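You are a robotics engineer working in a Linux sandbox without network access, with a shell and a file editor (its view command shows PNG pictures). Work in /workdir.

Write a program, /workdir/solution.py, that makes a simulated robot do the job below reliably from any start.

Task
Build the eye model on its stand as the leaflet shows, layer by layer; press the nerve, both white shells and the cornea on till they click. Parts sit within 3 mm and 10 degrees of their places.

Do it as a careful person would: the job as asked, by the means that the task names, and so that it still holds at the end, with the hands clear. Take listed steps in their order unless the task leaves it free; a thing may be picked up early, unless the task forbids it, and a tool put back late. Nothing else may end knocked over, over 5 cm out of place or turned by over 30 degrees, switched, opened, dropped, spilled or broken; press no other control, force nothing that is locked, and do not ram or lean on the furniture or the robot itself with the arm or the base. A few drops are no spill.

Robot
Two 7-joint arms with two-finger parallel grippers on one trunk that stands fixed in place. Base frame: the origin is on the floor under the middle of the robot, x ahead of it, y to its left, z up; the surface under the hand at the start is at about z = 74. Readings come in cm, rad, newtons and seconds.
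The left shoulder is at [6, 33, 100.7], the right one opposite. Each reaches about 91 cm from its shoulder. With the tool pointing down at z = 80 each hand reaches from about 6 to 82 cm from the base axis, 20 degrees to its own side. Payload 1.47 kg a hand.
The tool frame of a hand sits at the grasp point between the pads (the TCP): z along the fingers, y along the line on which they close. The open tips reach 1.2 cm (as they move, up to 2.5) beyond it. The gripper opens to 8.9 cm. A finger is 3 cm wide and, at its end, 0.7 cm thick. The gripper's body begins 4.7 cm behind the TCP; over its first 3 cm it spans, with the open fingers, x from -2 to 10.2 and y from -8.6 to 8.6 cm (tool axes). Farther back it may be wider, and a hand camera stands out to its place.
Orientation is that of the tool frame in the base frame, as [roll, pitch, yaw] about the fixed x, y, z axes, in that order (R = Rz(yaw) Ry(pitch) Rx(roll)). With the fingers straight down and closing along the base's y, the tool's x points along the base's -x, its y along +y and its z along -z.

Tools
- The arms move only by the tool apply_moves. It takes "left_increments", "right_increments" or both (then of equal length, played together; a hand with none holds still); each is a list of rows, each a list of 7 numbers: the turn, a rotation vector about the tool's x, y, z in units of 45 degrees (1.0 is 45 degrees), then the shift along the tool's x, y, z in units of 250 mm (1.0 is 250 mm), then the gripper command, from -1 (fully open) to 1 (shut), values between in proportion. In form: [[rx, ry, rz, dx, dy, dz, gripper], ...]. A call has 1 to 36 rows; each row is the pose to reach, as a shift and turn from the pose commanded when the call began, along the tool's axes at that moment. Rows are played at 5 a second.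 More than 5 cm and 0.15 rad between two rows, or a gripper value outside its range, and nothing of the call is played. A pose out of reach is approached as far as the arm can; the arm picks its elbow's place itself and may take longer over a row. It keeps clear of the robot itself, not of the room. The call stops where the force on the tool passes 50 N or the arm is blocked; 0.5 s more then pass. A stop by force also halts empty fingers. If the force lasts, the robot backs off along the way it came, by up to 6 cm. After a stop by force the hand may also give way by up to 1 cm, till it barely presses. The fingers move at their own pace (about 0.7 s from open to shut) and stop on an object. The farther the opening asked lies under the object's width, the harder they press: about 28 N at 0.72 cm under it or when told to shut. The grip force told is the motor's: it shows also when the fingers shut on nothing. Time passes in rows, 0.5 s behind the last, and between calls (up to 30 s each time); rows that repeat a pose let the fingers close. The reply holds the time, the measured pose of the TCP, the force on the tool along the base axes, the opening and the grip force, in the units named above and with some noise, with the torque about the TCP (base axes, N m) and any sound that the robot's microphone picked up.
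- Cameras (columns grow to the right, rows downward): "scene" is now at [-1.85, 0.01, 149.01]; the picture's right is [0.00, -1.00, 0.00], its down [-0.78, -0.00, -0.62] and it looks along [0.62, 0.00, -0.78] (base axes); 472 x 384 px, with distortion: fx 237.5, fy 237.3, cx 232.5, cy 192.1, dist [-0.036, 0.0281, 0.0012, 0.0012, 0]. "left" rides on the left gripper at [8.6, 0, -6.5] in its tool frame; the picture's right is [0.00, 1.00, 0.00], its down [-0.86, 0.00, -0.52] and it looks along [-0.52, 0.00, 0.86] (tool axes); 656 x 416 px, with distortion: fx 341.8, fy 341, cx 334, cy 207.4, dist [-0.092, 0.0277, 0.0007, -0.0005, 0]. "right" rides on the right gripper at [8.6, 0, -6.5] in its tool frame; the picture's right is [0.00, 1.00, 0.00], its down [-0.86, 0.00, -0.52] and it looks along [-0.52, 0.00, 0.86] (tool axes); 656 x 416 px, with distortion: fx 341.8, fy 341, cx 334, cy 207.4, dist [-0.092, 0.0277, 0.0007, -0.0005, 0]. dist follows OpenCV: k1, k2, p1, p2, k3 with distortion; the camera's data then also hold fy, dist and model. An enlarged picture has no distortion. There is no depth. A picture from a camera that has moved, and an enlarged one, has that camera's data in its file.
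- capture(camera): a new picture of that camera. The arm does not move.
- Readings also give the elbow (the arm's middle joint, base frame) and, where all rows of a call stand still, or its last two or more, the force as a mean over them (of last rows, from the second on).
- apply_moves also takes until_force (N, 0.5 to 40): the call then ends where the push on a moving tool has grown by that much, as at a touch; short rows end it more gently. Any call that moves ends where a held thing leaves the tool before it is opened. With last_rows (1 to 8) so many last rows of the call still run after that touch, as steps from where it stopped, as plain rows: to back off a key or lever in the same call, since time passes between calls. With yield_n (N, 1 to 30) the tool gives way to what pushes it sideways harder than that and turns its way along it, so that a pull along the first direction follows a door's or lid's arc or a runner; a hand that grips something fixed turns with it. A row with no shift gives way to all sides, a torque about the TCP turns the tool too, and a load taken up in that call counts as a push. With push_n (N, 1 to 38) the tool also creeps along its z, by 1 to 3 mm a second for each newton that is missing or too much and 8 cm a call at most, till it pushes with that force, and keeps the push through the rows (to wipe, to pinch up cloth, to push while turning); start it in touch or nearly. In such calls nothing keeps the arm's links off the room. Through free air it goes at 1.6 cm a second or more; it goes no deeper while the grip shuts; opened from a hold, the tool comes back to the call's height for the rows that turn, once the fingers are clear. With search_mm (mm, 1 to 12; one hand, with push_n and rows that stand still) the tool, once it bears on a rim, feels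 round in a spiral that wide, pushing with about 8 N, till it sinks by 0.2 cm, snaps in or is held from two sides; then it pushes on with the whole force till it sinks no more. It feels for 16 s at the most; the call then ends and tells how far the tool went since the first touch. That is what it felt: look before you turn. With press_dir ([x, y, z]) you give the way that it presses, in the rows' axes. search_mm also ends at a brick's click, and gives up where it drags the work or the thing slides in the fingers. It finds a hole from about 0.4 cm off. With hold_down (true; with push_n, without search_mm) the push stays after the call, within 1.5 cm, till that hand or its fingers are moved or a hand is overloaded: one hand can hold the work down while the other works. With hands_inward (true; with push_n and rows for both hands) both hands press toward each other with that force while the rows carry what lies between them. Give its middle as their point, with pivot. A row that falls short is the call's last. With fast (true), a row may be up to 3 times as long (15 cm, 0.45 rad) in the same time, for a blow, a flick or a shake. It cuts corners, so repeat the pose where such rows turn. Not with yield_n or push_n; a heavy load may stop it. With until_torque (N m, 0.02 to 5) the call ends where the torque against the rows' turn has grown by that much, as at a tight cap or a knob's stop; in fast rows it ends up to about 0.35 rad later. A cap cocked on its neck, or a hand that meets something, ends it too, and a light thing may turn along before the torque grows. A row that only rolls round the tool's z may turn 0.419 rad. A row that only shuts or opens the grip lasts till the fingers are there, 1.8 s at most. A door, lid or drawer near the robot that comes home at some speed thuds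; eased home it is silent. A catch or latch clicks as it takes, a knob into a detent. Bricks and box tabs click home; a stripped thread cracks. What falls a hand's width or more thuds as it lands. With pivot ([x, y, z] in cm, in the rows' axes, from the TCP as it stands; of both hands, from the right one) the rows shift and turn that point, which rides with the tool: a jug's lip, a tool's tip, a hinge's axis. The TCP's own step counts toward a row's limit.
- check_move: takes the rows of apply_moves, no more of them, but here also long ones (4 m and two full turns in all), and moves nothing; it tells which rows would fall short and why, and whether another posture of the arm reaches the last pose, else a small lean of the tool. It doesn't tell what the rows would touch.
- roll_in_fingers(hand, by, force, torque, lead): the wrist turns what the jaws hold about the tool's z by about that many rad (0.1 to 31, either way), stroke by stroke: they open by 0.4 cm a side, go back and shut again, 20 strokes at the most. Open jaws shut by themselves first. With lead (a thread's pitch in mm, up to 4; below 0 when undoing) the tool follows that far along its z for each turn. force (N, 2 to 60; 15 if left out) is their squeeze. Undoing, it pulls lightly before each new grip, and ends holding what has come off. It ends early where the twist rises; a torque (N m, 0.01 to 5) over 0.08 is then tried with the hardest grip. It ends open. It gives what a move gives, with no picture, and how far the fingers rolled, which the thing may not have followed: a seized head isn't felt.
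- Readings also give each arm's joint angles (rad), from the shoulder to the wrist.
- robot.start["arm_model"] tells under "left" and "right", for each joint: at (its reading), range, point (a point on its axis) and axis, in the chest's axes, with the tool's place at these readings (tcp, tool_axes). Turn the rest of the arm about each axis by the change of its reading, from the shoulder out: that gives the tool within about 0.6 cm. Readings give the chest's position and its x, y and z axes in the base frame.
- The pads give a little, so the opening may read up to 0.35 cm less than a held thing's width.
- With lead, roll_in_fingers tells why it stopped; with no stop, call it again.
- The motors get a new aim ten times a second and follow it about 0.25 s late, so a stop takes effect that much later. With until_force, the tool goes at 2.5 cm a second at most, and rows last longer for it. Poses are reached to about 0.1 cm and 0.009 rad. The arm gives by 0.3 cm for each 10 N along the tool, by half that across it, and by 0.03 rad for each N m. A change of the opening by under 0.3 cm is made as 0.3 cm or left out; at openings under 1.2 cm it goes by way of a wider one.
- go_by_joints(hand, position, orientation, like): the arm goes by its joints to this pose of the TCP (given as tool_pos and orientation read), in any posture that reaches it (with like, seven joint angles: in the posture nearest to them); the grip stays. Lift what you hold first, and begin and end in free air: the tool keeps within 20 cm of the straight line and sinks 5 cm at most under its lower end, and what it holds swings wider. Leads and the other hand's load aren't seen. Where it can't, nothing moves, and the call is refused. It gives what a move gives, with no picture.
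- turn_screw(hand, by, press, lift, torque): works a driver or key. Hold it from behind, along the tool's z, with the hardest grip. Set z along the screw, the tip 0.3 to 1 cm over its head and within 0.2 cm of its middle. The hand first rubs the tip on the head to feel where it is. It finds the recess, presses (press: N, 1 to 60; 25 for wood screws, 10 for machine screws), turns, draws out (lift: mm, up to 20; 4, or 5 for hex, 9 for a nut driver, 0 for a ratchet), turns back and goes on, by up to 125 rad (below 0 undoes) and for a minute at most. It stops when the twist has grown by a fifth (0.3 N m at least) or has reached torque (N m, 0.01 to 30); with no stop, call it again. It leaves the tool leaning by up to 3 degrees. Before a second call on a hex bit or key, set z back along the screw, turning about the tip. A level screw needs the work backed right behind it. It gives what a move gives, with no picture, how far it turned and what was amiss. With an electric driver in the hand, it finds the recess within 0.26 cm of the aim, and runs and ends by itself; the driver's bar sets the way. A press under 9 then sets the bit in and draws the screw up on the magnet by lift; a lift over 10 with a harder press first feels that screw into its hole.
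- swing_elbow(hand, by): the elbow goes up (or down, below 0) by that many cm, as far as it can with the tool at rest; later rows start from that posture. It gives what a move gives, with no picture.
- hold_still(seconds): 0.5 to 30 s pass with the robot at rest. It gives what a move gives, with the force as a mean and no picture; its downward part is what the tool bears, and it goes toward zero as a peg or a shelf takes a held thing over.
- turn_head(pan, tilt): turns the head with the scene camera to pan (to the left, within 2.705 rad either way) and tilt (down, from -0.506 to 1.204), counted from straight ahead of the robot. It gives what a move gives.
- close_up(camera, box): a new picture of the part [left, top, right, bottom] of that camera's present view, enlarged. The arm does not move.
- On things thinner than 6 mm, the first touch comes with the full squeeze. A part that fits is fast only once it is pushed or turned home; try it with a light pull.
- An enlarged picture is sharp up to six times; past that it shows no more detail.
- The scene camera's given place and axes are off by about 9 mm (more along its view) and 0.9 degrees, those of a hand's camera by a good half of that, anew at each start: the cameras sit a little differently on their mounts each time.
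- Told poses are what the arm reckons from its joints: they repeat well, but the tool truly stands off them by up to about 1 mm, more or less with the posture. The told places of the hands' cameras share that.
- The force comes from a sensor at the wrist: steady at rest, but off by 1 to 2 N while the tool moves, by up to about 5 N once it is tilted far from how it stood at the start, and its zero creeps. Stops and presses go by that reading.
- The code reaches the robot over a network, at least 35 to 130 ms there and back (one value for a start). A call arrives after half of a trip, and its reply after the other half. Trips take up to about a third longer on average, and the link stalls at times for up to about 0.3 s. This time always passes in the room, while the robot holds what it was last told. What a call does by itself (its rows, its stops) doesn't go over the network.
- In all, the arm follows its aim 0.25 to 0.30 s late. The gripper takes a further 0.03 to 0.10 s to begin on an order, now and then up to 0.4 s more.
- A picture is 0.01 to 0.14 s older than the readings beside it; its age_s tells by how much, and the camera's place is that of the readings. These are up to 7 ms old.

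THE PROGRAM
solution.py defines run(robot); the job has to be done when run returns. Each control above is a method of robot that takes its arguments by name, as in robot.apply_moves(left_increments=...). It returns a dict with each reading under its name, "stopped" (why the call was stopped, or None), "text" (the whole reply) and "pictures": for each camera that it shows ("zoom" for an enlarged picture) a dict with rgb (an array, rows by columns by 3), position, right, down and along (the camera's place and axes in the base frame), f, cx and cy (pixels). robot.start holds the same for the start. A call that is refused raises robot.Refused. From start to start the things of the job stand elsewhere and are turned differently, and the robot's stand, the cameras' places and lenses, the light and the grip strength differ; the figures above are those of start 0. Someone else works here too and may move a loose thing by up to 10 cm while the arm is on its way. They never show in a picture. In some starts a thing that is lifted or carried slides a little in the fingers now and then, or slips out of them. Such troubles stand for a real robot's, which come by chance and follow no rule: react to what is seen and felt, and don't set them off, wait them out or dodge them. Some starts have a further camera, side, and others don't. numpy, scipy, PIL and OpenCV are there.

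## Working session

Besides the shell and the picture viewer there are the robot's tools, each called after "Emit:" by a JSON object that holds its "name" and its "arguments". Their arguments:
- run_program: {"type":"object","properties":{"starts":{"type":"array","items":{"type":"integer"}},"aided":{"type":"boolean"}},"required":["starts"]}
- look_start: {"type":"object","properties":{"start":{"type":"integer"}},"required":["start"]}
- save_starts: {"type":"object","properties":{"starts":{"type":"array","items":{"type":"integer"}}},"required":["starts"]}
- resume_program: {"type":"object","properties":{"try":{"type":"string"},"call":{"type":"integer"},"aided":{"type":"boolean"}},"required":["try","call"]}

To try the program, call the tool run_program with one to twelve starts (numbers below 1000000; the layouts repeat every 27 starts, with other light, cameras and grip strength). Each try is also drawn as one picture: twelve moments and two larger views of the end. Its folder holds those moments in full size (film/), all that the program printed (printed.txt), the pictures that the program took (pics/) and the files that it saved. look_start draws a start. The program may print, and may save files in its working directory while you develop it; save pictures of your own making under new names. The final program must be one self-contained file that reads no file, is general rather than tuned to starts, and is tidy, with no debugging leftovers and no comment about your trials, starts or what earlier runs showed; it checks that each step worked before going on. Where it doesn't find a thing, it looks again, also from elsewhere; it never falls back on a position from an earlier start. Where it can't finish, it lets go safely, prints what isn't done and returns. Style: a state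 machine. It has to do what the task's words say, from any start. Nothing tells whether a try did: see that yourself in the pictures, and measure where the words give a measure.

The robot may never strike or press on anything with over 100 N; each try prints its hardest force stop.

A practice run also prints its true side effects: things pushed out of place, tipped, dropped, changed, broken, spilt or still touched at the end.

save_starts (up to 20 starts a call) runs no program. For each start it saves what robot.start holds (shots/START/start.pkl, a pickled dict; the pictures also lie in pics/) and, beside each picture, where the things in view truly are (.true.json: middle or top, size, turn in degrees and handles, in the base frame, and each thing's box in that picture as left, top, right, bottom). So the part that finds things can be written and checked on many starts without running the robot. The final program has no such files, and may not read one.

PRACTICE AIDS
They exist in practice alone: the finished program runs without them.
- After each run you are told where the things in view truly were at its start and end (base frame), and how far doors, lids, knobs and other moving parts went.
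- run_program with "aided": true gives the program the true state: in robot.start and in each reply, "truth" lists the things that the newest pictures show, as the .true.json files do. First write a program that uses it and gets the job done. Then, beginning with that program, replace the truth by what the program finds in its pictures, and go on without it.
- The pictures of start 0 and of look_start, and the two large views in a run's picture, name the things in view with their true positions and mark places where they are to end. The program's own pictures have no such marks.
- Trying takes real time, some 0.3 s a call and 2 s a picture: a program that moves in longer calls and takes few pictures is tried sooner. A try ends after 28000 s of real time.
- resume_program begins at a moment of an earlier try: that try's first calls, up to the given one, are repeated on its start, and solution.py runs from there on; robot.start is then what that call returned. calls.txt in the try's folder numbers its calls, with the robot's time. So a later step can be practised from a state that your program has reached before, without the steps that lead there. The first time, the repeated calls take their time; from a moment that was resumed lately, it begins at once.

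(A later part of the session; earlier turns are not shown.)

```bash
cd /workdir && cat src/60_job.py
```

```text
# ---------------------------------------------------------------- the job

PATIENCE = 8  # how often a state may be entered for one part
FIRMEST = 47.5  # newtons
# Where the left camera surveys the table from (x, y, z, lean); the last ones only when something is missing.
VANTAGES = ((44, 27, 108, -15), (50, 10, 106, -5), (36, 4, 106, -20), (40, 44, 108, -10))


class Job:
    """The state machine. Each state is a method that does one step and returns the next state."""

    def __init__(self, robot):
        self.link, self.scene = Link(robot), Scene()
        self.hands = [Hand(self.link, side) for side in HANDS]
        self.hand = self.hands[0]
        self.views, self.goal, self.obstacle, self.presses, self.misses = [], None, None, 0, 0
        self.visits, self.turns = collections.Counter(), collections.Counter()

    def run(self):
        state = self.begin
        while state and self.visits[self.scene.done, state.__name__] < PATIENCE:
            self.visits[self.scene.done, state.__name__] += 1
            log('>', state.__name__, self.hand.side)  #dev
            try:
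                state = state()
            except Slipped:
                state = self.recover
            except (Stuck, self.link.robot.Refused) as e:
                log('STUCK', repr(e)[:200], self.hand.stopped)  #dev
                state = self.regroup
        self.finish()

    @property
    def part(self):
        return self.obstacle or PARTS[self.scene.done]

    @property
    def other_hand(self):
        return self.hands[self.hand is self.hands[0]]

    def tries(self, state):
        return self.visits[self.scene.done, state.__name__]

    def best_hand(self):
        """The cost and the hand to take the part with: the nearer, unless the other has it much easier or this one keeps failing."""
        scene, centre = self.scene, self.scene.loose[self.part.name].centre

        def effort(hand):
            return grasp_cost(scene, hand, self.part) + 10 * max(self.turns[scene.done, hand] - 1, 0), hand

        near, far = sorted(self.hands, key=lambda hand: norm(hand.shoulder - centre))
        margin = 3 + 0.6 * (norm(far.shoulder - centre) - norm(near.shoulder - centre))
        first = effort(near)
        second = effort(far) if first[0] > margin else first
        return second if second[0] < first[0] - margin else first

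    # ---- moving

    def travel(self, goal, opening=None, hand=None):
        """Takes the hand to the goal by a free way; tells whether there was one."""
        hand = hand or self.hand
        if not hand.held:
            hand.asked = min(WIDEST if opening is None else opening, WIDEST)
        for way in itertools.islice(routes(self.scene, hand, goal), 2):
            if hand.reaches(*way):
                arrived = hand.go(*way)
                if hand.stopped:
                    raise Stuck
                return arrived or hand.go(goal)
            log('no reach', goal.at, len(way), hand.joints)  #dev
        return False

    def park(self, hand, tidy=False):
        """Takes the hand out of the way. There its arm is set straight again if the elbow has wandered."""
        goal = Pose((38, 45 * hand.sign, 100), tool_axes(50 * hand.sign))
        if not hand.is_at(goal) and not self.travel(goal, hand=hand):
            hand.go(raised(hand, hand.pose, max(self.scene.table + 24 - hand.pose.at[2], 0)))
            tidy = True
        if tidy or abs(hand.joints[2]) > 0.45 or abs(hand.joints[4]) > 1:
            hand.go_by_joints(goal)

    def use(self, hand):
        if hand is not self.hand or abs(hand.joints[2]) > 0.8:
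            self.park(self.hand)
        self.hand = hand

    def let_go(self):
        hand = self.hand
        self.scene.loose[self.part.name], hand.held = hand.pose @ hand.held, None
        hand.set_fingers(self.part.width + 0.65)
        hand.withdraw(raised(hand, hand.pose, 4.0))

    def put_down(self):
        hand = self.hand
        for cost, pose in itertools.islice(put_downs(self.scene, hand, self.part), 12):
            if hand.reaches(pose) and self.travel(raised(hand, pose, 2.0)):
                hand.go(pose, step=0.25, until_force=4)
                log('put down', cost, (hand.pose @ hand.held).centre, (hand.pose @ hand.held).axis, 'drop', (hand.pose @ hand.held).lowest() - self.scene.table, hand.pose.at - pose.at, pose.axes[:, 2], hand.joints)  #dev
                return self.let_go()
        raise Stuck

    # ---- measuring

    def look_at(self, *bodies):
        """Enlarged pictures from two sides of the first body; a list of them for each body."""
        rounds = []
        for _ in range(2):
            eyes = [views[0].eye for views in rounds]
            poses = lookouts(self.scene, self.hand, bodies[0], eyes)
            if any(self.travel(pose) for _, pose in itertools.islice(poses, 4)):
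                rounds.append([self.hand.zoom(body, 1.8) for body in bodies])
        if not rounds:
            raise Stuck
        return [list(views) for views in zip(*rounds)]

    def overview(self, hand):
        """Wide pictures of the hand's side of the table."""
        views, again = [], self.tries(self.survey)
        for x, y, z, lean in VANTAGES[:2 if again < 3 else 4]:
            axes = tool_axes(10 * again * hand.sign, lean)
            if self.travel(Pose(vec(x, y * hand.sign, z) - axes @ CAMERA.at, axes), hand=hand):
                views.append(hand.look())
        self.park(hand)
        if views and hand.camera.white is None:
            calibrate_roughly(hand.camera, views)
            hand.camera.white = table_colour(views, self.scene.table)
        return views

    def calibrate(self, hand, wide_views):
        """Finds the camera's mount from its pictures of the fingers and the stand, and so the table's height."""
        self.use(hand)
        stand = self.scene.on_stand("stand")
        views, = self.look_at(stand)
        stand = search(stand, views, 1.5, 0)
        if stand.support > 0.5:
            views += [view for view in wide_views if share_in_view(stand, view) > 0.9 and fit(stand, [view]).support > 0.5]
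            stand = calibrate(hand.camera, [*wide_views, hand.look()], Body("stand", stand.centre), views)
            self.scene.foot = stand.at_height(0)
            self.scene.table, hand.camera.calibrated = self.scene.foot[2], True
        log('calibrated', hand.camera.mount.at, len(views), error(stand))  #dev

    def measure_held(self):
        """Finds how the part lies in the fingers. Its distance from the camera shows poorly,
        so that is changed only as far as a slide shows sideways too."""
        hand = self.hand
        view = hand.zoom(hand.pose @ hand.held, 1.0)
        guess = hand.pose @ hand.held
        found = search(guess, [view], 0.8, 30, self.scene.others())
        if found.support < 0.5:
            found = search(guess, [view], 1.2, 100, self.scene.others())
        ray, shift = unit(guess.centre - view.eye), found.centre - guess.centre
        along = shift @ ray
        trusted = max(1.5 * norm(shift - along * ray), abs(along) - 0.45)
        if found.support > 0.4:
            hand.held = hand.pose.inverse() @ Body(found.name, found.centre - ray * (along - np.clip(along, -trusted, trusted)), found.axis)
        log('held', hand.held.centre, hand.held.axis, 'along', along, found.support, hand.opening)  #dev

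    def measure_seat(self):
        """The part in its seat, centred on its guide as the camera shows that now."""
        scene, hand = self.scene, self.hand
        guide = scene.guide(self.part)
        view = hand.zoom(guide, 0.8)
        found = search(guide, [view], 0.4, 0, [*scene.others(guide.name), hand.pose @ hand.held])
        ray = found.centre - view.eye
        shift = view.eye + ray * (guide.centre - view.eye)[2] / ray[2] - guide.centre
        log('guide', guide.name, shift, found.centre - guide.centre, found.support)  #dev
        sound = found.support > 0.55 and norm(shift) < 0.3
        return Body(self.part.name, scene.seat(self.part).centre + shift * sound)

    def aim(self, seat):
        """Corrects the goal for how the part lies in the fingers now."""
        held = self.hand.held
        axes = swing(self.goal.axes @ held.axis, UP) @ self.goal.axes
        self.goal = Pose(seat.centre - axes @ held.centre, axes)

    # ---- states: finding

    def begin(self):
        for hand in self.hands:
            hand.go_by_joints(Pose((40, 30 * hand.sign, 103), tool_axes(25 * hand.sign)))
        return self.survey

    def survey(self):
        """Looks over the whole table and finds everything anew."""
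        scene = self.scene
        overviews = {hand: self.overview(hand) for hand in (self.hand, self.other_hand)}
        views = [view for own in overviews.values() for view in own]
        if not views or not scene.find_model(views):
            return self.survey
        scene.boards = find_boards(views, scene.table, scene.foot)
        scene.chart(views)
        for hand, own in overviews.items():
            if own and not hand.camera.calibrated:
                self.calibrate(hand, own)
        if not all(hand.camera.calibrated for hand in self.hands):
            return self.survey
        scene.find_parts(views, [part.name for part in PARTS[scene.done:] if not (self.hand.held and part is self.part)])
        scene.chart(views)
        log('boards', *[vec(*pose.at, heading(pose.axes[:, 0])) for pose, _ in scene.boards])  #dev
        return self.carry if self.hand.held else self.review

    def review(self):
        """After trouble, a part that lies loose on top of the model has to pass again."""
        scene, self.obstacle = self.scene, None
        body = scene.loose.get(self.part.name)
        if body is None or scene.is_on_model(body) or PARTS[scene.done - 1].clicks:
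            return self.choose
        scene.done -= 1
        return self.verify

    def choose(self):
        """Turns to the next part, or first to a neighbour that leaves the fingers no room beside it."""
        scene, self.obstacle = self.scene, None
        if scene.done == len(PARTS):
            return None
        if self.part.name not in scene.loose:
            return self.survey
        cost, hand = self.best_hand()
        self.obstacle = blocker(scene, hand, self.part, cost)
        self.use(self.best_hand()[1] if self.obstacle else hand)
        self.turns[scene.done, self.hand] += 1
        log('chosen', self.part.name, cost)  #dev
        return self.inspect

    def inspect(self):
        """Measures the part from close by."""
        scene, guess = self.scene, self.scene.loose[self.part.name]
        self.views, = self.look_at(guess)
        body = search(Body(guess.name, guess.centre) if guess.name in REVERSIBLE else guess, self.views, 1.5, 180, scene.others(guess.name))
        log('inspect', body.name, body.axis, body.support, scene.credit(body, self.views), error(body))  #dev
        mistaken = body.name == "back shell" and search(Body("front shell", body.centre), self.views, 1.5, 180).merit > body.merit
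        if mistaken or body.support < 0.5 or scene.credit(body, self.views) < 0.25:
            scene.doubts.append(guess)
            return self.survey
        scene.loose[body.name] = body
        return self.verify if norm(body.centre - scene.seat(self.part).centre) < 0.5 else self.pick

    # ---- states: taking

    def pick(self):
        """Takes the part, after a last look that it still lies there. From the model it is drawn with a light pull."""
        part, scene, hand = self.part, self.scene, self.hand
        body = scene.loose[part.name]
        for cost, pose, opening in itertools.islice(grasps(scene, hand, part, body), 12):
            hover = raised(hand, pose, 3.5)
            if hand.reaches(hover, pose) and self.travel(hover, opening + 1):
                break
        else:
            raise Stuck
        log('grasp', cost, (pose.inverse() @ body).centre, (pose.inverse() @ body).axis, pose.axes[:, 2], hand.winding(pose)[0], opening, hand.joints)  #dev
        view, others = hand.zoom(body, 0.8), scene.others(body.name)
        still = fit(body, [view], others, slack=(0.15, 3))
        log('still', still.centre - body.centre, still.support)  #dev
        if still.support < 0.6 * body.support or norm(np.cross(still.centre - body.centre, unit(body.centre - view.eye))) > 0.3:
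            return self.inspect
        now = fit(body, [*self.views, view], others, slack=(0.3, 5))
        pose, hand.asked = pose.shifted(now.centre - body.centre), opening
        hand.go(raised(hand, pose, 1.5))
        rest = hand.force
        hand.go(pose.shifted(-UP * 0.15 * min(self.misses, 2)), step=0.3, until_force=6)
        hand.set_fingers(part.width - 1.0)
        log('shut', hand.pose.at - pose.at, hand.opening, hand._read('finger_force'), hand.force - rest)  #dev
        if abs(hand.opening - part.width + 0.1) > 0.5:
            self.misses += 1
            hand.set_fingers(opening)
            hand.withdraw(hover)
            return self.inspect
        hand.held = hand.pose.inverse() @ now
        del scene.loose[part.name]
        if scene.is_on_model(body) and hand.meets_a_hold(rest):
            self.link.clicked = part.clicks
            self.let_go()
            return self.verify
        hand.go(raised(hand, pose, 2.5), step=1.5)
        return self.carry

    def carry(self):
        """Brings the part over the model, if it is held well enough for that."""
        part, scene, hand = self.part, self.scene, self.hand
        self.measure_held()
        for cost, self.goal in itertools.islice(placements(scene, hand, part, hand.held), 0 if self.obstacle else 8):
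            affordable = cost < RELAY_COST + 5 * self.tries(self.carry)
            if affordable and hand.reaches(self.goal) and self.travel(viewpoint(scene, hand, part, self.goal)):
                log('place', cost, release_height(scene, part, self.goal), self.goal.axes[:, 2], hand.winding(self.goal)[0], hand.pose.at - self.goal.at, hand.joints)  #dev
                return self.align
        return self.relay

    def relay(self):
        """Puts the part on the table, turned so that it can be taken better."""
        self.put_down()
        return self.choose

    # ---- states: placing

    def align(self):
        """Centres the part over its seat, measuring both the model and the part in the fingers."""
        part, scene, hand = self.part, self.scene, self.hand
        self.measure_held()
        if not scene.track_model([hand.zoom(scene.model(), 0.5)], [hand.pose @ hand.held]):
            return self.survey
        seat = self.measure_seat()
        self.aim(seat)
        if norm(level(hand.pose.at - self.goal.at)) > 1:
            hand.go(raised(hand, self.goal, 3.5))
            self.measure_held()
            self.aim(seat)
        hand.go(self.goal.shifted(UP * (1.7 + release_height(scene, part, self.goal))), step=1.0, until_force=8)
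        self.measure_held()
        self.aim(seat)
        height = release_height(scene, part, self.goal)
        self.goal = self.goal.shifted(UP * height)
        if height > part.drop + 0.3 * self.tries(self.align) or not hand.go(self.goal.shifted(UP * 1.3), step=1.0):
            log('replan', height)  #dev
            hand.go(raised(hand, hand.pose, 3.0))
            return self.carry
        return self.lower

    def lower(self):
        """Lowers the part into its seat. One that clicks is steered home by its chamfers, or feels for its hole."""
        part, hand = self.part, self.hand
        rest, self.link.clicked, self.presses = hand.force, False, 0
        aimed = (self.goal @ hand.held).centre[2]

        def too_high():
            return (hand.pose @ hand.held).centre[2] - aimed

        if hand.go(self.goal.shifted(UP * 0.6), step=0.2, until_force=5):
            hand.go(self.goal, step=0.15, until_force=5)
        log('lowered', hand.pose.at - self.goal.at, hand.force - rest, bool(hand.stopped))  #dev
        if too_high() > 0.3:
            self.measure_held()
        if part.clicks or too_high() > 0.25:
            hand.bear_down(12 if part.clicks else 4, rest, too_high() + 0.25)
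        if too_high() > 0.45:
            hand.feel_for_hole()
            log('felt', hand.pose.at - self.goal.at, hand.force - rest)  #dev
            hand.bear_down(0, rest, 0)
        if too_high() > 0.45 and self.tries(self.lower) < 3:
            hand.withdraw(raised(hand, self.goal, 3.5))
            return self.carry
        log('seated', hand.pose.at - self.goal.at, too_high(), self.link.clicked)  #dev
        state = self.press if part.clicks and not self.link.clicked and too_high() < 0.45 else self.verify
        self.let_go()
        return state

    def verify(self):
        """Looks at how the part sits. It is then passed, pressed or taken off again."""
        part, scene = self.part, self.scene
        self.views, model_views = self.look_at(scene.seat(part), scene.model())
        if not scene.track_model(model_views, [scene.seat(part)]):
            return self.survey
        seat, others = scene.seat(part), scene.others(part.name)
        body = scene.loose[part.name] = search(seat, self.views, 0.8, 30, others)
        credit = scene.credit(body, self.views)
        log('verify', body.name, body.centre - seat.centre, body.tilt(), body.support, credit, error(body))  #dev
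        if self.link.clicked and part.clicks and norm(body.centre - seat.centre) < 0.8:
            return self.accept
        if credit < 0.55:
            askew = search(seat, self.views, 2.0, 180, others)
            if scene.credit(askew, self.views) > credit + 0.12:
                body = scene.loose[part.name] = askew
            log('askew', askew.centre - seat.centre, askew.tilt(), scene.credit(askew, self.views))  #dev
        if scene.credit(body, self.views) < 0.3:
            return self.survey
        misfit = max(norm(body.centre - seat.centre) / 0.3, body.tilt() / 10)
        if not part.clicks and misfit < (1.1 if self.presses else 0.8):
            return self.accept
        return self.press if misfit < 3 and self.presses < 2 else self.pick

    def press(self):
        """Presses a part on till it clicks, or settles one that only lies in place with a light push."""
        part, scene = self.part, self.scene
        self.use(min(self.hands, key=lambda hand: next(pressings(scene, hand, part), (np.inf,))[0] + 6 * (hand is not self.hand)))
        hand, floor = self.hand, scene.seat(part).at_height(part.press_at)[2]
        clear = max(scene.seat(part).at_height(part.shape.height)[2] - floor, 0) + 3.0
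        for _, pose in itertools.islice(pressings(scene, hand, part), 6):
            if self.travel(raised(hand, pose, clear), part.press_opening):
                break
        else:
            raise Stuck
        foot = scene.foot
        if not scene.track_model([hand.zoom(scene.model(), 0.5)], [scene.seat(part)]):
            return self.verify
        pose = pose.shifted(scene.foot - foot)
        hand.go(pose.shifted(UP * 1.3), step=1.5)
        rest, self.presses = hand.force, self.presses + 1
        hand.go(pose.shifted(-UP * 0.2), step=0.2, until_force=3)
        log('touch', hand.pose.at - pose.at, pose.axes[:, 2])  #dev
        too_high = hand.pose.at[2] - pose.at[2]
        hand.bear_down(FIRMEST if part.clicks and too_high < 0.6 else 6, rest, too_high + 0.6)
        log('pressed', hand.pose.at - pose.at, self.link.clicked)  #dev
        hand.withdraw(raised(hand, pose, clear))
        return self.verify

    def accept(self):
        del self.scene.loose[self.part.name]
        self.scene.done += 1
        self.link.clicked, self.presses, self.misses = False, 0, 0
        return self.choose

    # ---- states: trouble

    def recover(self):
        """After a slip the part is looked for on the model if it fell over that, else all over the table."""
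        hand = self.hand
        lost, hand.held = hand.pose @ hand.held, None
        log('SLIPPED', lost.centre, hand.opening)  #dev
        hand.withdraw(raised(hand, hand.pose, 3.0))
        return self.verify if self.scene.is_on_model(lost) and not self.obstacle else self.survey

    def regroup(self):
        """Lifts the hand clear, sets its arm straight and looks anew."""
        self.turns[self.scene.done, self.hand] += 2
        self.hand.withdraw(raised(self.hand, self.hand.pose, 3.0))
        self.park(self.hand, tidy=True)
        return self.survey

    def finish(self):
        """Puts down what is still held, clears the hands and tells what isn't done."""
        faults = [f"the {part.name} isn't in place" for part in PARTS[self.scene.done:]]
        for self.hand in (self.hand, self.other_hand):
            try:
                if self.hand.held:
                    self.put_down()
                self.park(self.hand)
            except (Slipped, Stuck, self.link.robot.Refused):
                faults.append(f"the {self.hand.side} hand couldn't be cleared")
        print("Not done: " + "; ".join(faults) + "." if faults else "The eye model is built.")


def run(robot):
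    Job(robot).run()
```

```bash
cd /workdir && cat src/10_geometry.py src/20_shapes.py
```

```text
import collections
import copy
import functools
import heapq
import itertools

import cv2
import numpy as np
from scipy.spatial.transform import Rotation

# ---------------------------------------------------------------- geometry (cm, base frame)

X, Y, UP = np.eye(3)
HANDS = ("left", "right")


def vec(*values):
    return np.array(values, float)


def norm(v):
    return float(np.linalg.norm(v))


def unit(v):
    return v / np.maximum(np.linalg.norm(v, axis=-1, keepdims=True), 1e-12)


def rotation(rotvec):
    return cv2.Rodrigues(np.asarray(rotvec, float))[0]


def rotvec(matrix):
    return Rotation.from_matrix(matrix).as_rotvec()


def turn(axis, degrees):
    return rotation(unit(axis) * np.radians(degrees))


def angle(a, b):
    return float(np.degrees(np.arccos(np.clip(unit(a) @ unit(b), -1, 1))))


def square_to(v, axis):
    """The unit vector along what is left of v across the axis."""
    rest = v - axis * (v @ axis)
    if norm(rest) < 1e-6:
        rest = np.cross(axis, X if abs(axis[0]) < 0.9 else Y)
    return unit(rest)


def swing(a, b):
    """The least rotation that takes direction a to direction b."""
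    return turn(np.cross(a, square_to(b, a)), angle(a, b))


def frame_on(axis, towards=X):
    """Axes (as columns) with z along the axis and x on the given side."""
    x = square_to(towards, axis)
    return np.column_stack([x, np.cross(axis, x), axis])


def level(v):
    return vec(v[0], v[1], 0)


def heading(v):
    return float(np.degrees(np.arctan2(v[1], v[0])))


def grid(*ranges):
    return np.stack(np.meshgrid(*ranges, indexing="ij"), -1)


class Pose:
    """A frame: its origin and its axes as columns. With @ it places points, frames and bodies."""

    def __init__(self, at=(0, 0, 0), axes=np.eye(3)):
        self.at, self.axes = np.array(at, float), np.array(axes, float)

    def __matmul__(self, other):
        if isinstance(other, np.ndarray):
            return self.at + other @ self.axes.T
        return other.placed(self)

    def placed(self, frame):
        return Pose(frame @ self.at, frame.axes @ self.axes)

    def inverse(self):
        return Pose(-self.at @ self.axes, self.axes.T)

    def shifted(self, by):
        return Pose(self.at + by, self.axes)

    def turned(self, rotate, about):
        return Pose(about + rotate @ (self.at - about), rotate @ self.axes)


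# ---------------------------------------------------------------- shapes of the kit

ARC, SOFT = "arc", "soft"


class Shape:
    """A body of revolution. Its section is a run of (radius, height) corners, along the bottom
    outward, then up and back in. ARC joins two corners by a sphere about the axis; a corner
    after SOFT shows no edge."""

    CELL = 0.02

    def __init__(self, *section):
        self.rims, self.cones, self.spheres, outline = [], [], [], []
        arc = soft = False
        for item in section:
            if item in (ARC, SOFT):
                arc, soft = arc or item == ARC, soft or item == SOFT
                continue
            r, z = item
            if outline:
                r0, z0 = outline[-1]
                if arc:
                    middle = (r * r + z * z - r0 * r0 - z0 * z0) / (2 * (z - z0))
                    radius = np.hypot(r, z - middle)
                    if z > z0:
                        self.spheres.append((radius, middle, z0, z))
                    steps = np.linspace(np.arctan2(z0 - middle, r0), np.arctan2(z - middle, r), 16)
                    outline += [(radius * np.cos(a), middle + radius * np.sin(a)) for a in steps[1:-1]]
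                elif z > z0:
                    self.cones.append((r0, z0, r, z))
            if r > 0 and not soft:
                self.rims.append((r, z))
            outline.append((r, z))
            arc = soft = False
        self._measure([np.array(outline)])

    def _measure(self, outlines):
        """Finds the sizes, and the signed distance from the surface (negative inside) over radius and height."""
        corners = np.vstack(outlines)
        self.radius, self.height = corners.max(0)
        widest = corners[corners[:, 0] > self.radius - 0.03, 1]
        self.waist = (widest.min() + widest.max()) / 2
        self.outline = corners - (0, self.height / 2)
        self.reach = float(np.hypot(*self.outline.T).max())
        self.spacing = 0.1 + self.radius / 50
        size = int((self.reach + 0.5) / self.CELL)
        mask = np.zeros((2 * size + 1, 2 * size + 1), np.uint8)
        for outline, side in itertools.product(outlines, (1, -1)):
            polygon = (outline - (0, self.height / 2)) * (side, 1) / self.CELL + size
            cv2.fillPoly(mask, [np.round(polygon * 16).astype(np.int32)], 1, shift=4)
        outside = cv2.distanceTransform(1 - mask, cv2.DIST_L2, 5)
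        self.depth = (outside - cv2.distanceTransform(mask, cv2.DIST_L2, 5))[:, size:] * self.CELL

    def distance(self, r, z):
        """Signed distance of points given by radius and by height over the middle."""
        size = self.depth.shape[1] - 1
        edge = size * self.CELL
        r_in, z_in = np.minimum(r, edge), np.clip(z, -edge, edge)
        near = self.depth[(z_in / self.CELL + size + 0.5).astype(int), (r_in / self.CELL + 0.5).astype(int)]
        return np.where((r > edge) | (np.abs(z) > edge), np.maximum(near, np.hypot(r, z) - self.reach), near)

    def edges(self, eye, spacing):
        """Points and tangents of the rims and outlines, in own axes, for an eye at (x, 0, z)."""
        points, tangents, low = [], [], vec(0, 0, self.height / 2)
        eye = eye + low

        def circle(centre, radius, u, v):
            a = np.linspace(0, 2 * np.pi, max(8, int(2 * np.pi * radius / spacing)), endpoint=False)[:, None]
            return centre + radius * (np.cos(a) * u + np.sin(a) * v), np.cos(a) * v - np.sin(a) * u

        for r, z in self.rims:
            p, t = circle(UP * z, r, X, Y)
            points.append(p)
            tangents.append(t)
        for radius, middle, z0, z1 in self.spheres:
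            sight = eye - UP * middle
            sine = min(radius / norm(sight), 0.99)
            p, t = circle(UP * middle + unit(sight) * radius * sine, radius * np.sqrt(1 - sine ** 2),
                          Y, np.cross(unit(sight), Y))
            keep = (p[:, 2] > z0) & (p[:, 2] < z1)
            points.append(p[keep])
            tangents.append(t[keep])
        for r0, z0, r1, z1 in self.cones:
            cosine = (r0 + (r1 - r0) * (eye[2] - z0) / (z1 - z0)) / max(eye[0], 1e-6)
            count = int(np.hypot(r1 - r0, z1 - z0) / spacing)
            if abs(cosine) < 1 and count:
                for side in (-1, 1):
                    out = vec(cosine, side * np.sqrt(1 - cosine ** 2), 0)
                    a, b = out * r0 + UP * z0, out * r1 + UP * z1
                    points.append(a + (b - a) * (np.arange(count)[:, None] + 0.5) / count)
                    tangents.append(np.tile(unit(b - a), (count, 1)))
        return np.vstack(points) - low, np.vstack(tangents)


class Stack(Shape):
    """Shapes on one axis, each given by its name and the height of its bottom. Glass hides, but shows no edges."""

    def __init__(self, layers):
        shown = [(SHAPES[name], z) for name, z in layers if name not in GLASS]
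        self.rims = [(r, z0 + z) for shape, z in shown for r, z0 in shape.rims]
        self.cones = [(r0, z0 + z, r1, z1 + z) for shape, z in shown for r0, z0, r1, z1 in shape.cones]
        self.spheres = [(r, middle + z, z0 + z, z1 + z) for shape, z in shown for r, middle, z0, z1 in shape.spheres]
        self._measure([SHAPES[name].outline + (0, SHAPES[name].height / 2 + z) for name, z in layers])


SHAPES = {
    "stand": Shape((0, 0), (5.55, 0), (5.55, 0.97), SOFT, (5.3, 1.2), SOFT, (1.31, 1.2), (1.3, 2.4), (0.63, 2.4),
                   SOFT, (0.53, 2.27), SOFT, (0.53, 1.2), (0, 1.2)),
    "nerve": Shape((0, 0), (0.41, 0), SOFT, (0.5, 0.09), (0.5, 1.1), (0.775, 1.09), SOFT, (0.79, 1.12), SOFT, (0.79, 3.95),
                   (0.74, 4.01), SOFT, (0.4, 4.03),
                   SOFT, (0.4, 4.53), (0.33, 4.61), (0, 4.61)),
    "back shell": Shape((0, 0), (0.42, 0), (0.95, 0), (0.95, 0.61), ARC, (2.95, 3.4), (2.655, 3.4), ARC, SOFT, (1.1, 1.05),
                        (0, 1.05)),
    "choroid": Shape((0, 0), (1.11, 0), ARC, SOFT, (2.595, 2.35), (2.6, 2.665), (2.378, 2.715), SOFT, (2.37, 2.35),
                     ARC, SOFT, (1.1, 0.3), (0, 0.3)),
    "retina": Shape((0, 0), (1.03, 0), ARC, SOFT, (2.295, 2.05), (2.295, 2.665), (2.056, 2.725), SOFT, (2.06, 2.05),
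                    ARC, SOFT, (1.0, 0.3), (0, 0.3)),
    "vitreous": Shape((0, 0), SOFT, (0.9, 0), ARC, (1.7, 2.75), SOFT, (1.1, 2.75), ARC, (0, 2.5)),
    "lens": Shape((0, 0), ARC, (1.055, 0.26), (1.055, 0.66), ARC, (0, 0.93)),
    "ring": Shape((1.1, 0), (1.73, 0), (1.73, 0.9), (1.49, 0.9), (1.46, 0.65), (1.1, 0.65)),
    "iris": Shape((0.51, 0), (1.378, 0), (1.378, 0.4), (0.51, 0.4)),
    "front shell": Shape((2.655, 0), (2.955, 0), ARC, (1.345, 2.63), (1.35, 2.3), ARC, SOFT, (2.655, 0)),
    "cornea": Shape((0, 0), (1.28, 0), SOFT, (1.31, 0.3), (1.457, 0.3), (1.457, 0.7), ARC, (0, 1.36)),
}
GLASS = ("vitreous", "cornea")
REVERSIBLE = ("lens", "iris")


class Body:
    """A shape somewhere: the middle of its height and the direction of its top."""

    def __init__(self, name, centre, axis=UP):
        self.name, self.shape = name, SHAPES[name]
        self.centre, self.axis = np.array(centre, float), unit(np.array(axis, float))
        self.support = self.merit = 0.0

    def placed(self, frame):
        return Body(self.name, frame @ self.centre, frame.axes @ self.axis)

    def at_height(self, z):
        """The point of the axis that lies z over the body's bottom."""
        return self.centre + self.axis * (z - self.shape.height / 2)

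    def tilt(self):
        return angle(self.axis, UP)

    def lowest(self):
        r, z = self.shape.outline.T
        return self.centre[2] + float(np.min(z * self.axis[2] - r * np.hypot(*self.axis[:2])))

    def surface(self):
        """Some points all over the body."""
        r, z = self.shape.outline.T
        spins = np.exp(2j * np.pi * np.arange(12) / 12)[:, None] * r
        return self.centre + np.dstack([spins.real, spins.imag, z + 0 * spins.real]).reshape(-1, 3) @ frame_on(self.axis).T

    def distance(self, points):
        offset = points - self.centre
        z = offset @ self.axis
        return self.shape.distance(np.sqrt(np.maximum((offset ** 2).sum(-1) - z * z, 0)), z)

    def hides(self, points, eye, margin=0.0):
        """Which of the points the body covers for that eye."""
        rays = unit(eye - points)
        nearest = ((self.centre - points) * rays).sum(1, keepdims=True)
        steps = nearest + np.arange(-self.shape.reach, self.shape.reach, 0.1)
        gap = self.distance(points[:, None] + steps[..., None] * rays[:, None])
        return ((gap < margin - 0.03) & (steps > 0.05)).any(1)

    def edges(self, eye, spacing):
        """Points and tangents of the edges that the eye sees, and which of them outline tinted glass.
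        Edges that lie behind each other count once. The cornea's inner ones are lost in reflections."""
        axes = frame_on(self.axis, eye - self.centre)
        points, tangents = self.shape.edges((eye - self.centre) @ axes, spacing)
        points, tangents = self.centre + points @ axes.T, tangents @ axes.T
        across = unit(np.cross(tangents, points - eye))
        outward = np.sign(((points - self.centre) * across).sum(1, keepdims=True))
        outline = ((across * outward) @ (points - eye).T).max(1) < 0.02
        seen = np.abs((tangents * unit(points - eye)).sum(1)) < 0.9
        seen &= outline if self.name == "cornea" else ~self.hides(points, eye)
        cells = unit(points - eye) @ frame_on(unit(self.centre - eye))[:, :2] * norm(self.centre - eye) / (0.6 * spacing)
        seen = np.flatnonzero(seen)
        seen = seen[np.unique(np.round(cells[seen]) @ (1, 1j), return_index=True)[1]]
        return points[seen], (tangents * outward)[seen], (outline & (self.name in GLASS))[seen]
```

Emit:
{"name": "run_program", "arguments": {"starts": [81,82,84,86,88,89,92,94], "aided": true}}

```text
start 81: the program ran to its end; ended at 375 s after 221 calls; force stops 0; side effects: none; picture: runs/014_start81/film.png
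truly, at the start (base frame, cm): model stand middle [50.6, -2.8, 75.2], turned -33.0 degrees; choroid cup middle [64.6, 14.9, 76.4], turned 61.0 degrees; retina cup middle [67.7, -14.4, 75.6], turned 78.0 degrees; vitreous body middle [50.7, -22.5, 76.2], turned -14.0 degrees; model lens middle [50.5, -17.2, 76.0], turned -90.0 degrees; ciliary ring middle [49.4, 21.5, 75.2], turned -62.0 degrees; iris disc middle [57.2, 13.9, 75.8], turned -98.0 degrees; optic nerve middle [59.1, 24.8, 75.6], turned -126.0 degrees; back sclera shell middle [66.4, 24.8, 76.5], turned -161.0 degrees; front sclera shell middle [66.0, -29.2, 75.8], turned 106.0 degrees; cornea middle [51.3, -29.7, 75.5], turned 165.0 degrees; left model board middle [58.8, 18.2, 74.9], turned -98.0 degrees; right model board middle [56.7, -21.7, 74.8], turned -90.0 degrees; orange t-shirt middle [55.2, 43.7, 76.8], its own corners (two of the hem, then the upper outer ends) [[48.9, 45.5, 74.2], [51.7, 36.8, 74.2], [54.8, 34.1, 74.1], [50.8, 51.9, 74.1]], the middle of its top edge [65.1, 41.6, 74.2], 20% lying open
truly, at the end (base frame, cm): model stand middle [50.6, -2.8, 75.2], turned -33.0 degrees; choroid cup middle [45.0, 10.1, 75.4], turned 56.0 degrees; retina cup middle [65.6, -7.8, 75.4], turned -106.0 degrees; vitreous body middle [43.6, -13.7, 75.4], turned -130.0 degrees; model lens middle [50.5, -17.2, 76.0], turned -90.0 degrees; ciliary ring middle [49.4, 21.5, 75.2], turned -62.0 degrees; iris disc middle [57.2, 13.9, 75.8], turned -98.0 degrees; optic nerve middle [59.1, 24.8, 75.6], turned -126.0 degrees; back sclera shell middle [66.4, 24.8, 76.5], turned -161.0 degrees; front sclera shell middle [66.0, -29.2, 75.8], turned 106.0 degrees; cornea middle [42.1, -36.9, 74.7], turned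 70.0 degrees; eye model leaflet middle [82.0, -6.3, 87.3], turned -93.0 degrees; right model board middle [56.7, -21.7, 74.8], turned -90.0 degrees; left model board middle [58.8, 18.2, 74.9], turned -98.0 degrees; orange t-shirt middle [55.2, 43.7, 76.8], its own corners (two of the hem, then the upper outer ends) [[48.9, 45.5, 74.2], [51.7, 36.8, 74.2], [54.8, 34.1, 74.1], [50.8, 51.9, 74.1]], the middle of its top edge [65.1, 41.6, 74.2], 20% lying open

start 82: the program ran to its end; ended at 368 s after 241 calls; force stops 0; side effects: none; picture: runs/014_start82/film.png
truly, at the start (base frame, cm): model stand middle [64.7, -2.7, 75.2], turned -2.0 degrees; choroid cup middle [69.6, 8.6, 76.2], turned -36.0 degrees; retina cup middle [69.2, -17.7, 76.2], turned -95.0 degrees; vitreous body middle [63.2, -17.1, 76.2], turned -95.0 degrees; model lens middle [57.5, -16.6, 76.0], turned -95.0 degrees; ciliary ring middle [54.0, 10.2, 75.3], turned -163.0 degrees; iris disc middle [62.0, 11.5, 75.8], turned -85.0 degrees; optic nerve middle [44.5, 19.5, 74.8], turned 20.0 degrees; back sclera shell middle [64.9, 22.1, 76.5], turned -70.0 degrees; front sclera shell middle [63.6, -26.8, 76.1], turned -175.0 degrees; cornea middle [54.9, -29.3, 75.5], turned 145.0 degrees; left model board middle [62.6, 16.1, 74.9], turned -85.0 degrees; orange t-shirt middle [60.2, 43.7, 76.8], its own corners (two of the hem, then the upper outer ends) [[53.9, 45.5, 74.2], [56.7, 36.8, 74.2], [59.8, 34.1, 74.1], [55.8, 51.9, 74.1]], the middle of its top edge [70.1, 41.6, 74.2], 20% lying open; eye model leaflet middle [85.6, -0.5, 87.3], turned -92.0 degrees; right model board middle [63.3, -21.7, 74.8], turned -95.0 degrees
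truly, at the end (base frame, cm): model stand middle [64.7, -2.7, 75.2], turned -2.0 degrees; choroid cup middle [43.7, -10.0, 75.4], turned -78.0 degrees; retina cup middle [39.5, 0.2, 75.4], turned -138.0 degrees; vitreous body middle [63.2, -17.1, 76.2], turned -95.0 degrees; model lens middle [57.5, -16.6, 76.0], turned -95.0 degrees; ciliary ring middle [46.8, 4.1, 74.5], turned -135.0 degrees; iris disc middle [62.0, 11.5, 75.8], turned -85.0 degrees; optic nerve middle [44.5, 19.5, 74.8], turned 20.0 degrees; back sclera shell middle [64.9, 22.1, 76.5], turned -70.0 degrees; front sclera shell middle [63.6, -26.8, 76.1], turned -175.0 degrees; cornea middle [46.1, -28.9, 74.7], turned 22.0 degrees; right model board middle [63.3, -21.7, 74.8], turned -95.0 degrees; orange t-shirt middle [60.2, 43.7, 76.8], its own corners (two of the hem, then the upper outer ends) [[53.9, 45.5, 74.2], [56.7, 36.8, 74.2], [59.8, 34.1, 74.1], [55.8, 51.9, 74.1]], the middle of its top edge [70.1, 41.6, 74.2], 20% lying open; left model board middle [62.6, 16.1, 74.9], turned -85.0 degrees; eye model leaflet middle [85.6, -0.5, 87.3], turned -92.0 degrees

start 84: the program ran to its end; ended at 409 s after 259 calls; force stops 0; side effects: none; picture: runs/014_start84/film.png
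truly, at the start (base frame, cm): model stand middle [60.4, -2.2, 75.2], turned 73.0 degrees; choroid cup middle [75.3, 16.2, 76.2], turned 103.0 degrees; retina cup middle [63.3, -28.8, 76.2], turned 29.0 degrees; vitreous body middle [67.3, -17.1, 76.2], turned -90.0 degrees; model lens middle [61.6, -17.1, 76.0], turned -90.0 degrees; ciliary ring middle [68.0, 21.5, 75.3], turned 67.0 degrees; iris disc middle [66.3, 13.2, 75.8], turned -93.0 degrees; optic nerve middle [59.2, 16.5, 75.6], turned 25.0 degrees; back sclera shell middle [76.6, 25.3, 76.5], turned 72.0 degrees; front sclera shell middle [72.0, -28.9, 76.1], turned -170.0 degrees; cornea middle [65.2, -22.1, 75.5], turned -101.0 degrees; left model board middle [67.5, 17.6, 74.9], turned -93.0 degrees; right model board middle [67.8, -21.6, 74.8], turned -90.0 degrees
truly, at the end (base frame, cm): model stand middle [60.4, -2.2, 75.2], turned 73.0 degrees; choroid cup middle [42.2, -0.8, 75.4], turned 49.0 degrees; retina cup middle [63.3, -28.8, 76.2], turned 29.0 degrees; vitreous body middle [51.7, -19.6, 75.4], turned -117.0 degrees; model lens middle [61.6, -17.1, 76.0], turned -90.0 degrees; ciliary ring middle [50.4, 10.1, 74.5], turned 75.0 degrees; iris disc middle [66.3, 13.2, 75.8], turned -93.0 degrees; optic nerve middle [59.5, 16.1, 75.6], turned -54.0 degrees; back sclera shell middle [76.6, 25.3, 76.5], turned 72.0 degrees; front sclera shell middle [72.0, -28.9, 76.1], turned -170.0 degrees; cornea middle [51.5, -15.0, 74.7], turned -73.0 degrees; right model board middle [67.8, -21.6, 74.8], turned -90.0 degrees; orange t-shirt middle [65.2, 43.7, 76.8], its own corners (two of the hem, then the upper outer ends) [[58.9, 45.5, 74.2], [61.7, 36.8, 74.2], [64.8, 34.1, 74.1], [60.8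, 52.0, 74.1]], the middle of its top edge [75.1, 41.6, 74.2], 20% lying open; left model board middle [67.5, 17.6, 74.9], turned -93.0 degrees; eye model leaflet middle [91.9, -0.5, 87.3], turned -91.0 degrees

start 86: the program ran to its end; ended at 359 s after 238 calls; force stops 0; side effects: none; picture: runs/014_start86/film.png
truly, at the start (base frame, cm): model stand middle [47.9, 7.0, 75.2], turned 177.0 degrees; choroid cup middle [66.3, 16.9, 75.8], turned -11.0 degrees; retina cup middle [65.1, -11.0, 76.2], turned 46.0 degrees; vitreous body middle [54.6, -2.8, 76.2], turned 15.0 degrees; model lens middle [49.8, -6.3, 76.0], turned -89.0 degrees; ciliary ring middle [53.5, 27.9, 75.3], turned 144.0 degrees; iris disc middle [55.7, 21.8, 75.8], turned -90.0 degrees; optic nerve middle [61.6, 21.7, 75.6], turned -110.0 degrees; back sclera shell middle [65.6, 30.2, 76.5], turned -142.0 degrees; front sclera shell middle [48.9, -13.7, 76.3], turned 78.0 degrees; cornea middle [48.3, -2.7, 75.5], turned -164.0 degrees; left model board middle [56.7, 26.3, 74.9], turned -90.0 degrees; right model board middle [56.1, -10.6, 74.8], turned -89.0 degrees; orange t-shirt middle [55.2, 53.7, 76.8], its own corners (two of the hem, then the upper outer ends) [[48.9, 55.5, 74.2], [51.8, 46.8, 74.2], [54.8, 44.1, 74.1], [50.8, 61.9, 74.1]], the middle of its top edge [65.2, 51.6, 74.2], 20% lying open
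truly, at the end (base frame, cm): model stand middle [47.9, 7.0, 75.2], turned 177.0 degrees; choroid cup middle [59.6, 3.8, 75.4], turned 106.0 degrees; retina cup middle [65.1, -11.0, 76.2], turned 46.0 degrees; vitreous body middle [38.8, -15.4, 75.4], turned -103.0 degrees; model lens middle [49.8, -6.3, 76.0], turned -89.0 degrees; ciliary ring middle [39.9, -3.8, 74.5], turned 41.0 degrees; iris disc middle [55.7, 21.8, 75.8], turned -90.0 degrees; optic nerve middle [61.4, 21.7, 75.6], turned -110.0 degrees; back sclera shell middle [65.6, 30.2, 76.5], turned -143.0 degrees; front sclera shell middle [48.9, -13.7, 76.3], turned 78.0 degrees; cornea middle [55.7, -27.2, 74.7], turned -174.0 degrees; right model board middle [56.1, -10.6, 74.8], turned -89.0 degrees; orange t-shirt middle [55.2, 53.7, 76.8], its own corners (two of the hem, then the upper outer ends) [[48.9, 55.5, 74.2], [51.8, 46.8, 74.2], [54.8, 44.1, 74.1], [50.8, 61.9, 74.1]], the middle of its top edge [65.2, 51.6, 74.2], 20% lying open; left model board middle [56.7, 26.3, 74.9], turned -90.0 degrees

start 88: the program ran to its end; ended at 379 s after 247 calls; force stops 0; side effects: none; picture: runs/014_start88/film.png
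truly, at the start (base frame, cm): model stand middle [66.7, -6.9, 75.2], turned -108.0 degrees; choroid cup middle [71.7, 6.8, 76.2], turned -90.0 degrees; retina cup middle [75.2, -21.8, 76.2], turned 134.0 degrees; vitreous body middle [67.0, -26.2, 76.2], turned 11.0 degrees; model lens middle [60.5, -22.2, 76.0], turned -90.0 degrees; ciliary ring middle [56.7, 16.0, 75.1], turned -114.0 degrees; iris disc middle [65.7, 6.8, 75.8], turned -90.0 degrees; optic nerve middle [64.5, 18.5, 75.6], turned -59.0 degrees; back sclera shell middle [77.6, 18.9, 75.8], turned -98.0 degrees; front sclera shell middle [76.4, -33.4, 75.9], turned 84.0 degrees; cornea middle [57.3, -33.9, 75.5], turned -64.0 degrees; right model board middle [66.7, -26.7, 74.8], turned -90.0 degrees; left model board middle [66.7, 11.3, 74.9], turned -90.0 degrees; orange t-shirt middle [65.2, 38.7, 76.8], its own corners (two of the hem, then the upper outer ends) [[58.9, 40.5, 74.2], [61.8, 31.8, 74.2], [64.8, 29.1, 74.1], [60.8, 47.0, 74.1]], the middle of its top edge [75.2, 36.6, 74.2], 20% lying open
truly, at the end (base frame, cm): model stand middle [66.7, -6.9, 75.2], turned -108.0 degrees; choroid cup middle [36.2, -5.7, 75.4], turned 27.0 degrees; retina cup middle [75.2, -21.8, 76.2], turned 134.0 degrees; vitreous body middle [67.0, -26.2, 76.2], turned 11.0 degrees; model lens middle [60.5, -22.2, 76.0], turned -90.0 degrees; ciliary ring middle [51.7, 11.9, 74.5], turned -74.0 degrees; iris disc middle [65.7, 6.8, 75.8], turned -90.0 degrees; optic nerve middle [64.5, 18.5, 75.6], turned -59.0 degrees; back sclera shell middle [52.8, 25.8, 75.7], turned -38.0 degrees; front sclera shell middle [76.4, -33.4, 75.9], turned 84.0 degrees; cornea middle [51.5, -33.0, 74.7], turned 52.0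 degrees; orange t-shirt middle [65.2, 38.7, 76.8], its own corners (two of the hem, then the upper outer ends) [[58.9, 40.5, 74.2], [61.8, 31.8, 74.2], [64.8, 29.1, 74.1], [60.8, 47.0, 74.1]], the middle of its top edge [75.2, 36.6, 74.2], 20% lying open; left model board middle [66.7, 11.3, 74.9], turned -90.0 degrees; right model board middle [66.7, -26.7, 74.8], turned -90.0 degrees

start 89: the program ran to its end; ended at 416 s after 284 calls; force stops 0; side effects: none; picture: runs/014_start89/film.png
truly, at the start (base frame, cm): model stand middle [58.2, -7.4, 75.2], turned -30.0 degrees; choroid cup middle [66.1, 10.2, 76.2], turned -82.0 degrees; retina cup middle [66.6, -24.9, 76.2], turned -93.0 degrees; vitreous body middle [60.7, -24.6, 76.2], turned -93.0 degrees; model lens middle [55.0, -24.3, 76.0], turned -93.0 degrees; ciliary ring middle [52.1, 17.5, 75.3], turned 6.0 degrees; iris disc middle [60.2, 9.4, 75.8], turned -82.0 degrees; optic nerve middle [59.5, 13.6, 75.6], turned 2.0 degrees; back sclera shell middle [68.3, 18.6, 76.5], turned -55.0 degrees; front sclera shell middle [69.7, -34.9, 76.1], turned -155.0 degrees; cornea middle [57.3, -35.2, 75.5], turned 12.0 degrees; right model board middle [60.9, -29.1, 74.8], turned -93.0 degrees; orange t-shirt middle [60.2, 38.7, 76.8], its own corners (two of the hem, then the upper outer ends) [[53.9, 40.5, 74.2], [56.8, 31.8, 74.2], [59.8, 29.1, 74.1], [55.8, 46.9, 74.1]], the middle of its top edge [70.2, 36.6, 74.2], 20% lying open
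truly, at the end (base frame, cm): model stand middle [58.2, -7.4, 75.2], turned -30.0 degrees; choroid cup middle [66.1, 10.2, 76.2], turned -82.0 degrees; retina cup middle [43.9, -17.4, 75.4], turned -120.0 degrees; vitreous body middle [60.7, -24.6, 76.2], turned -93.0 degrees; model lens middle [55.0, -24.3, 76.0], turned -93.0 degrees; ciliary ring middle [45.2, 6.5, 74.5], turned -144.0 degrees; iris disc middle [60.2, 9.4, 75.8], turned -82.0 degrees; optic nerve middle [59.5, 14.1, 75.6], turned 89.0 degrees; back sclera shell middle [41.6, -4.4, 75.7], turned -67.0 degrees; front sclera shell middle [69.7, -34.9, 76.1], turned -155.0 degrees; cornea middle [48.7, -14.5, 74.7], turned 12.0 degrees; right model board middle [60.9, -29.1, 74.8], turned -93.0 degrees; orange t-shirt middle [60.2, 38.7, 76.8], its own corners (two of the hem, then the upper outer ends) [[53.9, 40.5, 74.2], [56.8, 31.8, 74.2], [59.8, 29.1, 74.1], [55.8, 46.9, 74.1]], the middle of its top edge [70.2, 36.6, 74.2], 20% lying open; left model board middle [60.6, 14.0, 74.9], turned -82.0 degrees

start 92: the program ran to its end; ended at 427 s after 291 calls; force stops 0; side effects: none; picture: runs/014_start92/film.png
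truly, at the start (base frame, cm): model stand middle [56.2, 2.2, 75.2], turned -89.0 degrees; choroid cup middle [62.8, 13.0, 76.2], turned 26.0 degrees; retina cup middle [56.7, -18.9, 76.2], turned -87.0 degrees; vitreous body middle [55.3, -11.7, 76.2], turned -87.0 degrees; model lens middle [49.6, -12.0, 76.0], turned -87.0 degrees; ciliary ring middle [49.2, 27.0, 75.3], turned -176.0 degrees; iris disc middle [55.7, 17.2, 75.8], turned -95.0 degrees; optic nerve middle [63.4, 26.4, 75.6], turned 140.0 degrees; back sclera shell middle [56.6, 25.2, 76.5], turned 44.0 degrees; front sclera shell middle [65.3, -23.1, 75.9], turned -19.0 degrees; cornea middle [46.3, -22.8, 75.2], turned -126.0 degrees; left model board middle [57.1, 21.6, 74.9], turned -95.0 degrees; right model board middle [56.1, -16.1, 74.8], turned -87.0 degrees; orange t-shirt middle [55.2, 48.7, 76.8], its own corners (two of the hem, then the upper outer ends) [[48.9, 50.5, 74.2], [51.7, 41.8, 74.2], [54.8, 39.1, 74.1], [50.8, 56.9, 74.1]], the middle of its top edge [65.1, 46.6, 74.2], 20% lying open; eye model leaflet middle [83.1, 2.5, 87.3], turned -97.0 degrees
truly, at the end (base frame, cm): model stand middle [56.2, 2.2, 75.2], turned -89.0 degrees; choroid cup middle [62.8, 13.0, 76.2], turned 26.0 degrees; retina cup middle [56.7, -18.9, 76.2], turned -87.0 degrees; vitreous body middle [42.6, 5.3, 75.4], turned 62.0 degrees; model lens middle [49.6, -12.0, 76.0], turned -87.0 degrees; ciliary ring middle [44.3, 0.5, 74.5], turned 45.0 degrees; iris disc middle [55.7, 17.2, 75.8], turned -95.0 degrees; optic nerve middle [63.7, 26.5, 75.6], turned 27.0 degrees; back sclera shell middle [40.5, 13.3, 75.7], turned -129.0 degrees; front sclera shell middle [65.3, -23.1, 75.9], turned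 -19.0 degrees; cornea middle [55.8, -31.0, 74.7], turned -10.0 degrees; left model board middle [57.1, 21.6, 74.9], turned -95.0 degrees; right model board middle [56.1, -16.2, 74.8], turned -87.0 degrees; orange t-shirt middle [55.2, 48.7, 76.8], its own corners (two of the hem, then the upper outer ends) [[48.9, 50.5, 74.2], [51.7, 41.8, 74.2], [54.8, 39.1, 74.1], [50.8, 56.9, 74.1]], the middle of its top edge [65.1, 46.6, 74.2], 20% lying open; eye model leaflet middle [83.1, 2.5, 87.3], turned -97.0 degrees

start 94: the program ran to its end; ended at 405 s after 251 calls; force stops 0; side effects: none; picture: runs/014_start94/film.png
truly, at the start (base frame, cm): model stand middle [62.1, 2.9, 75.2], turned -75.0 degrees; choroid cup middle [76.9, 16.2, 76.2], turned 6.0 degrees; retina cup middle [75.5, -12.1, 76.2], turned -33.0 degrees; vitreous body middle [66.8, -13.0, 76.2], turned -74.0 degrees; model lens middle [61.3, -14.6, 76.0], turned -74.0 degrees; ciliary ring middle [66.9, 28.3, 75.3], turned 54.0 degrees; iris disc middle [67.2, 16.6, 75.8], turned -87.0 degrees; optic nerve middle [60.0, 29.9, 75.4], turned 104.0 degrees; back sclera shell middle [59.0, 17.8, 76.5], turned -154.0 degrees; front sclera shell middle [73.3, -24.4, 76.1], turned 104.0 degrees; cornea middle [69.4, -19.4, 75.5], turned -168.0 degrees; right model board middle [68.5, -17.2, 74.8], turned -74.0 degrees; left model board middle [68.0, 21.2, 74.9], turned -87.0 degrees
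truly, at the end (base frame, cm): model stand middle [62.1, 2.9, 75.2], turned -75.0 degrees; choroid cup middle [50.0, 19.1, 75.4], turned 34.0 degrees; retina cup middle [75.5, -12.1, 76.2], turned -33.0 degrees; vitreous body middle [66.8, -13.0, 76.2], turned -74.0 degrees; model lens middle [61.3, -14.6, 76.0], turned -74.0 degrees; ciliary ring middle [50.5, 10.0, 74.5], turned -30.0 degrees; iris disc middle [67.2, 16.6, 75.8], turned -87.0 degrees; optic nerve middle [60.0, 29.9, 75.4], turned 104.0 degrees; back sclera shell middle [59.0, 17.8, 76.5], turned -154.0 degrees; front sclera shell middle [66.4, -21.6, 76.3], turned 150.0 degrees; cornea middle [50.4, -8.7, 74.7], turned 156.0 degrees; left model board middle [68.0, 21.2, 74.9], turned -87.0 degrees; right model board middle [68.5, -17.2, 74.8], turned -74.0 degrees; eye model leaflet middle [94.0, 7.2, 87.3], turned -97.0 degrees; orange t-shirt middle [65.2, 48.7, 76.8], its own corners (two of the hem, then the upper outer ends) [[58.9, 50.5, 74.2], [61.7, 41.8, 74.2], [64.8, 39.1, 74.1], [60.8, 57.0, 74.1]], the middle of its top edge [75.1, 46.6, 74.2], 20% lying open
```

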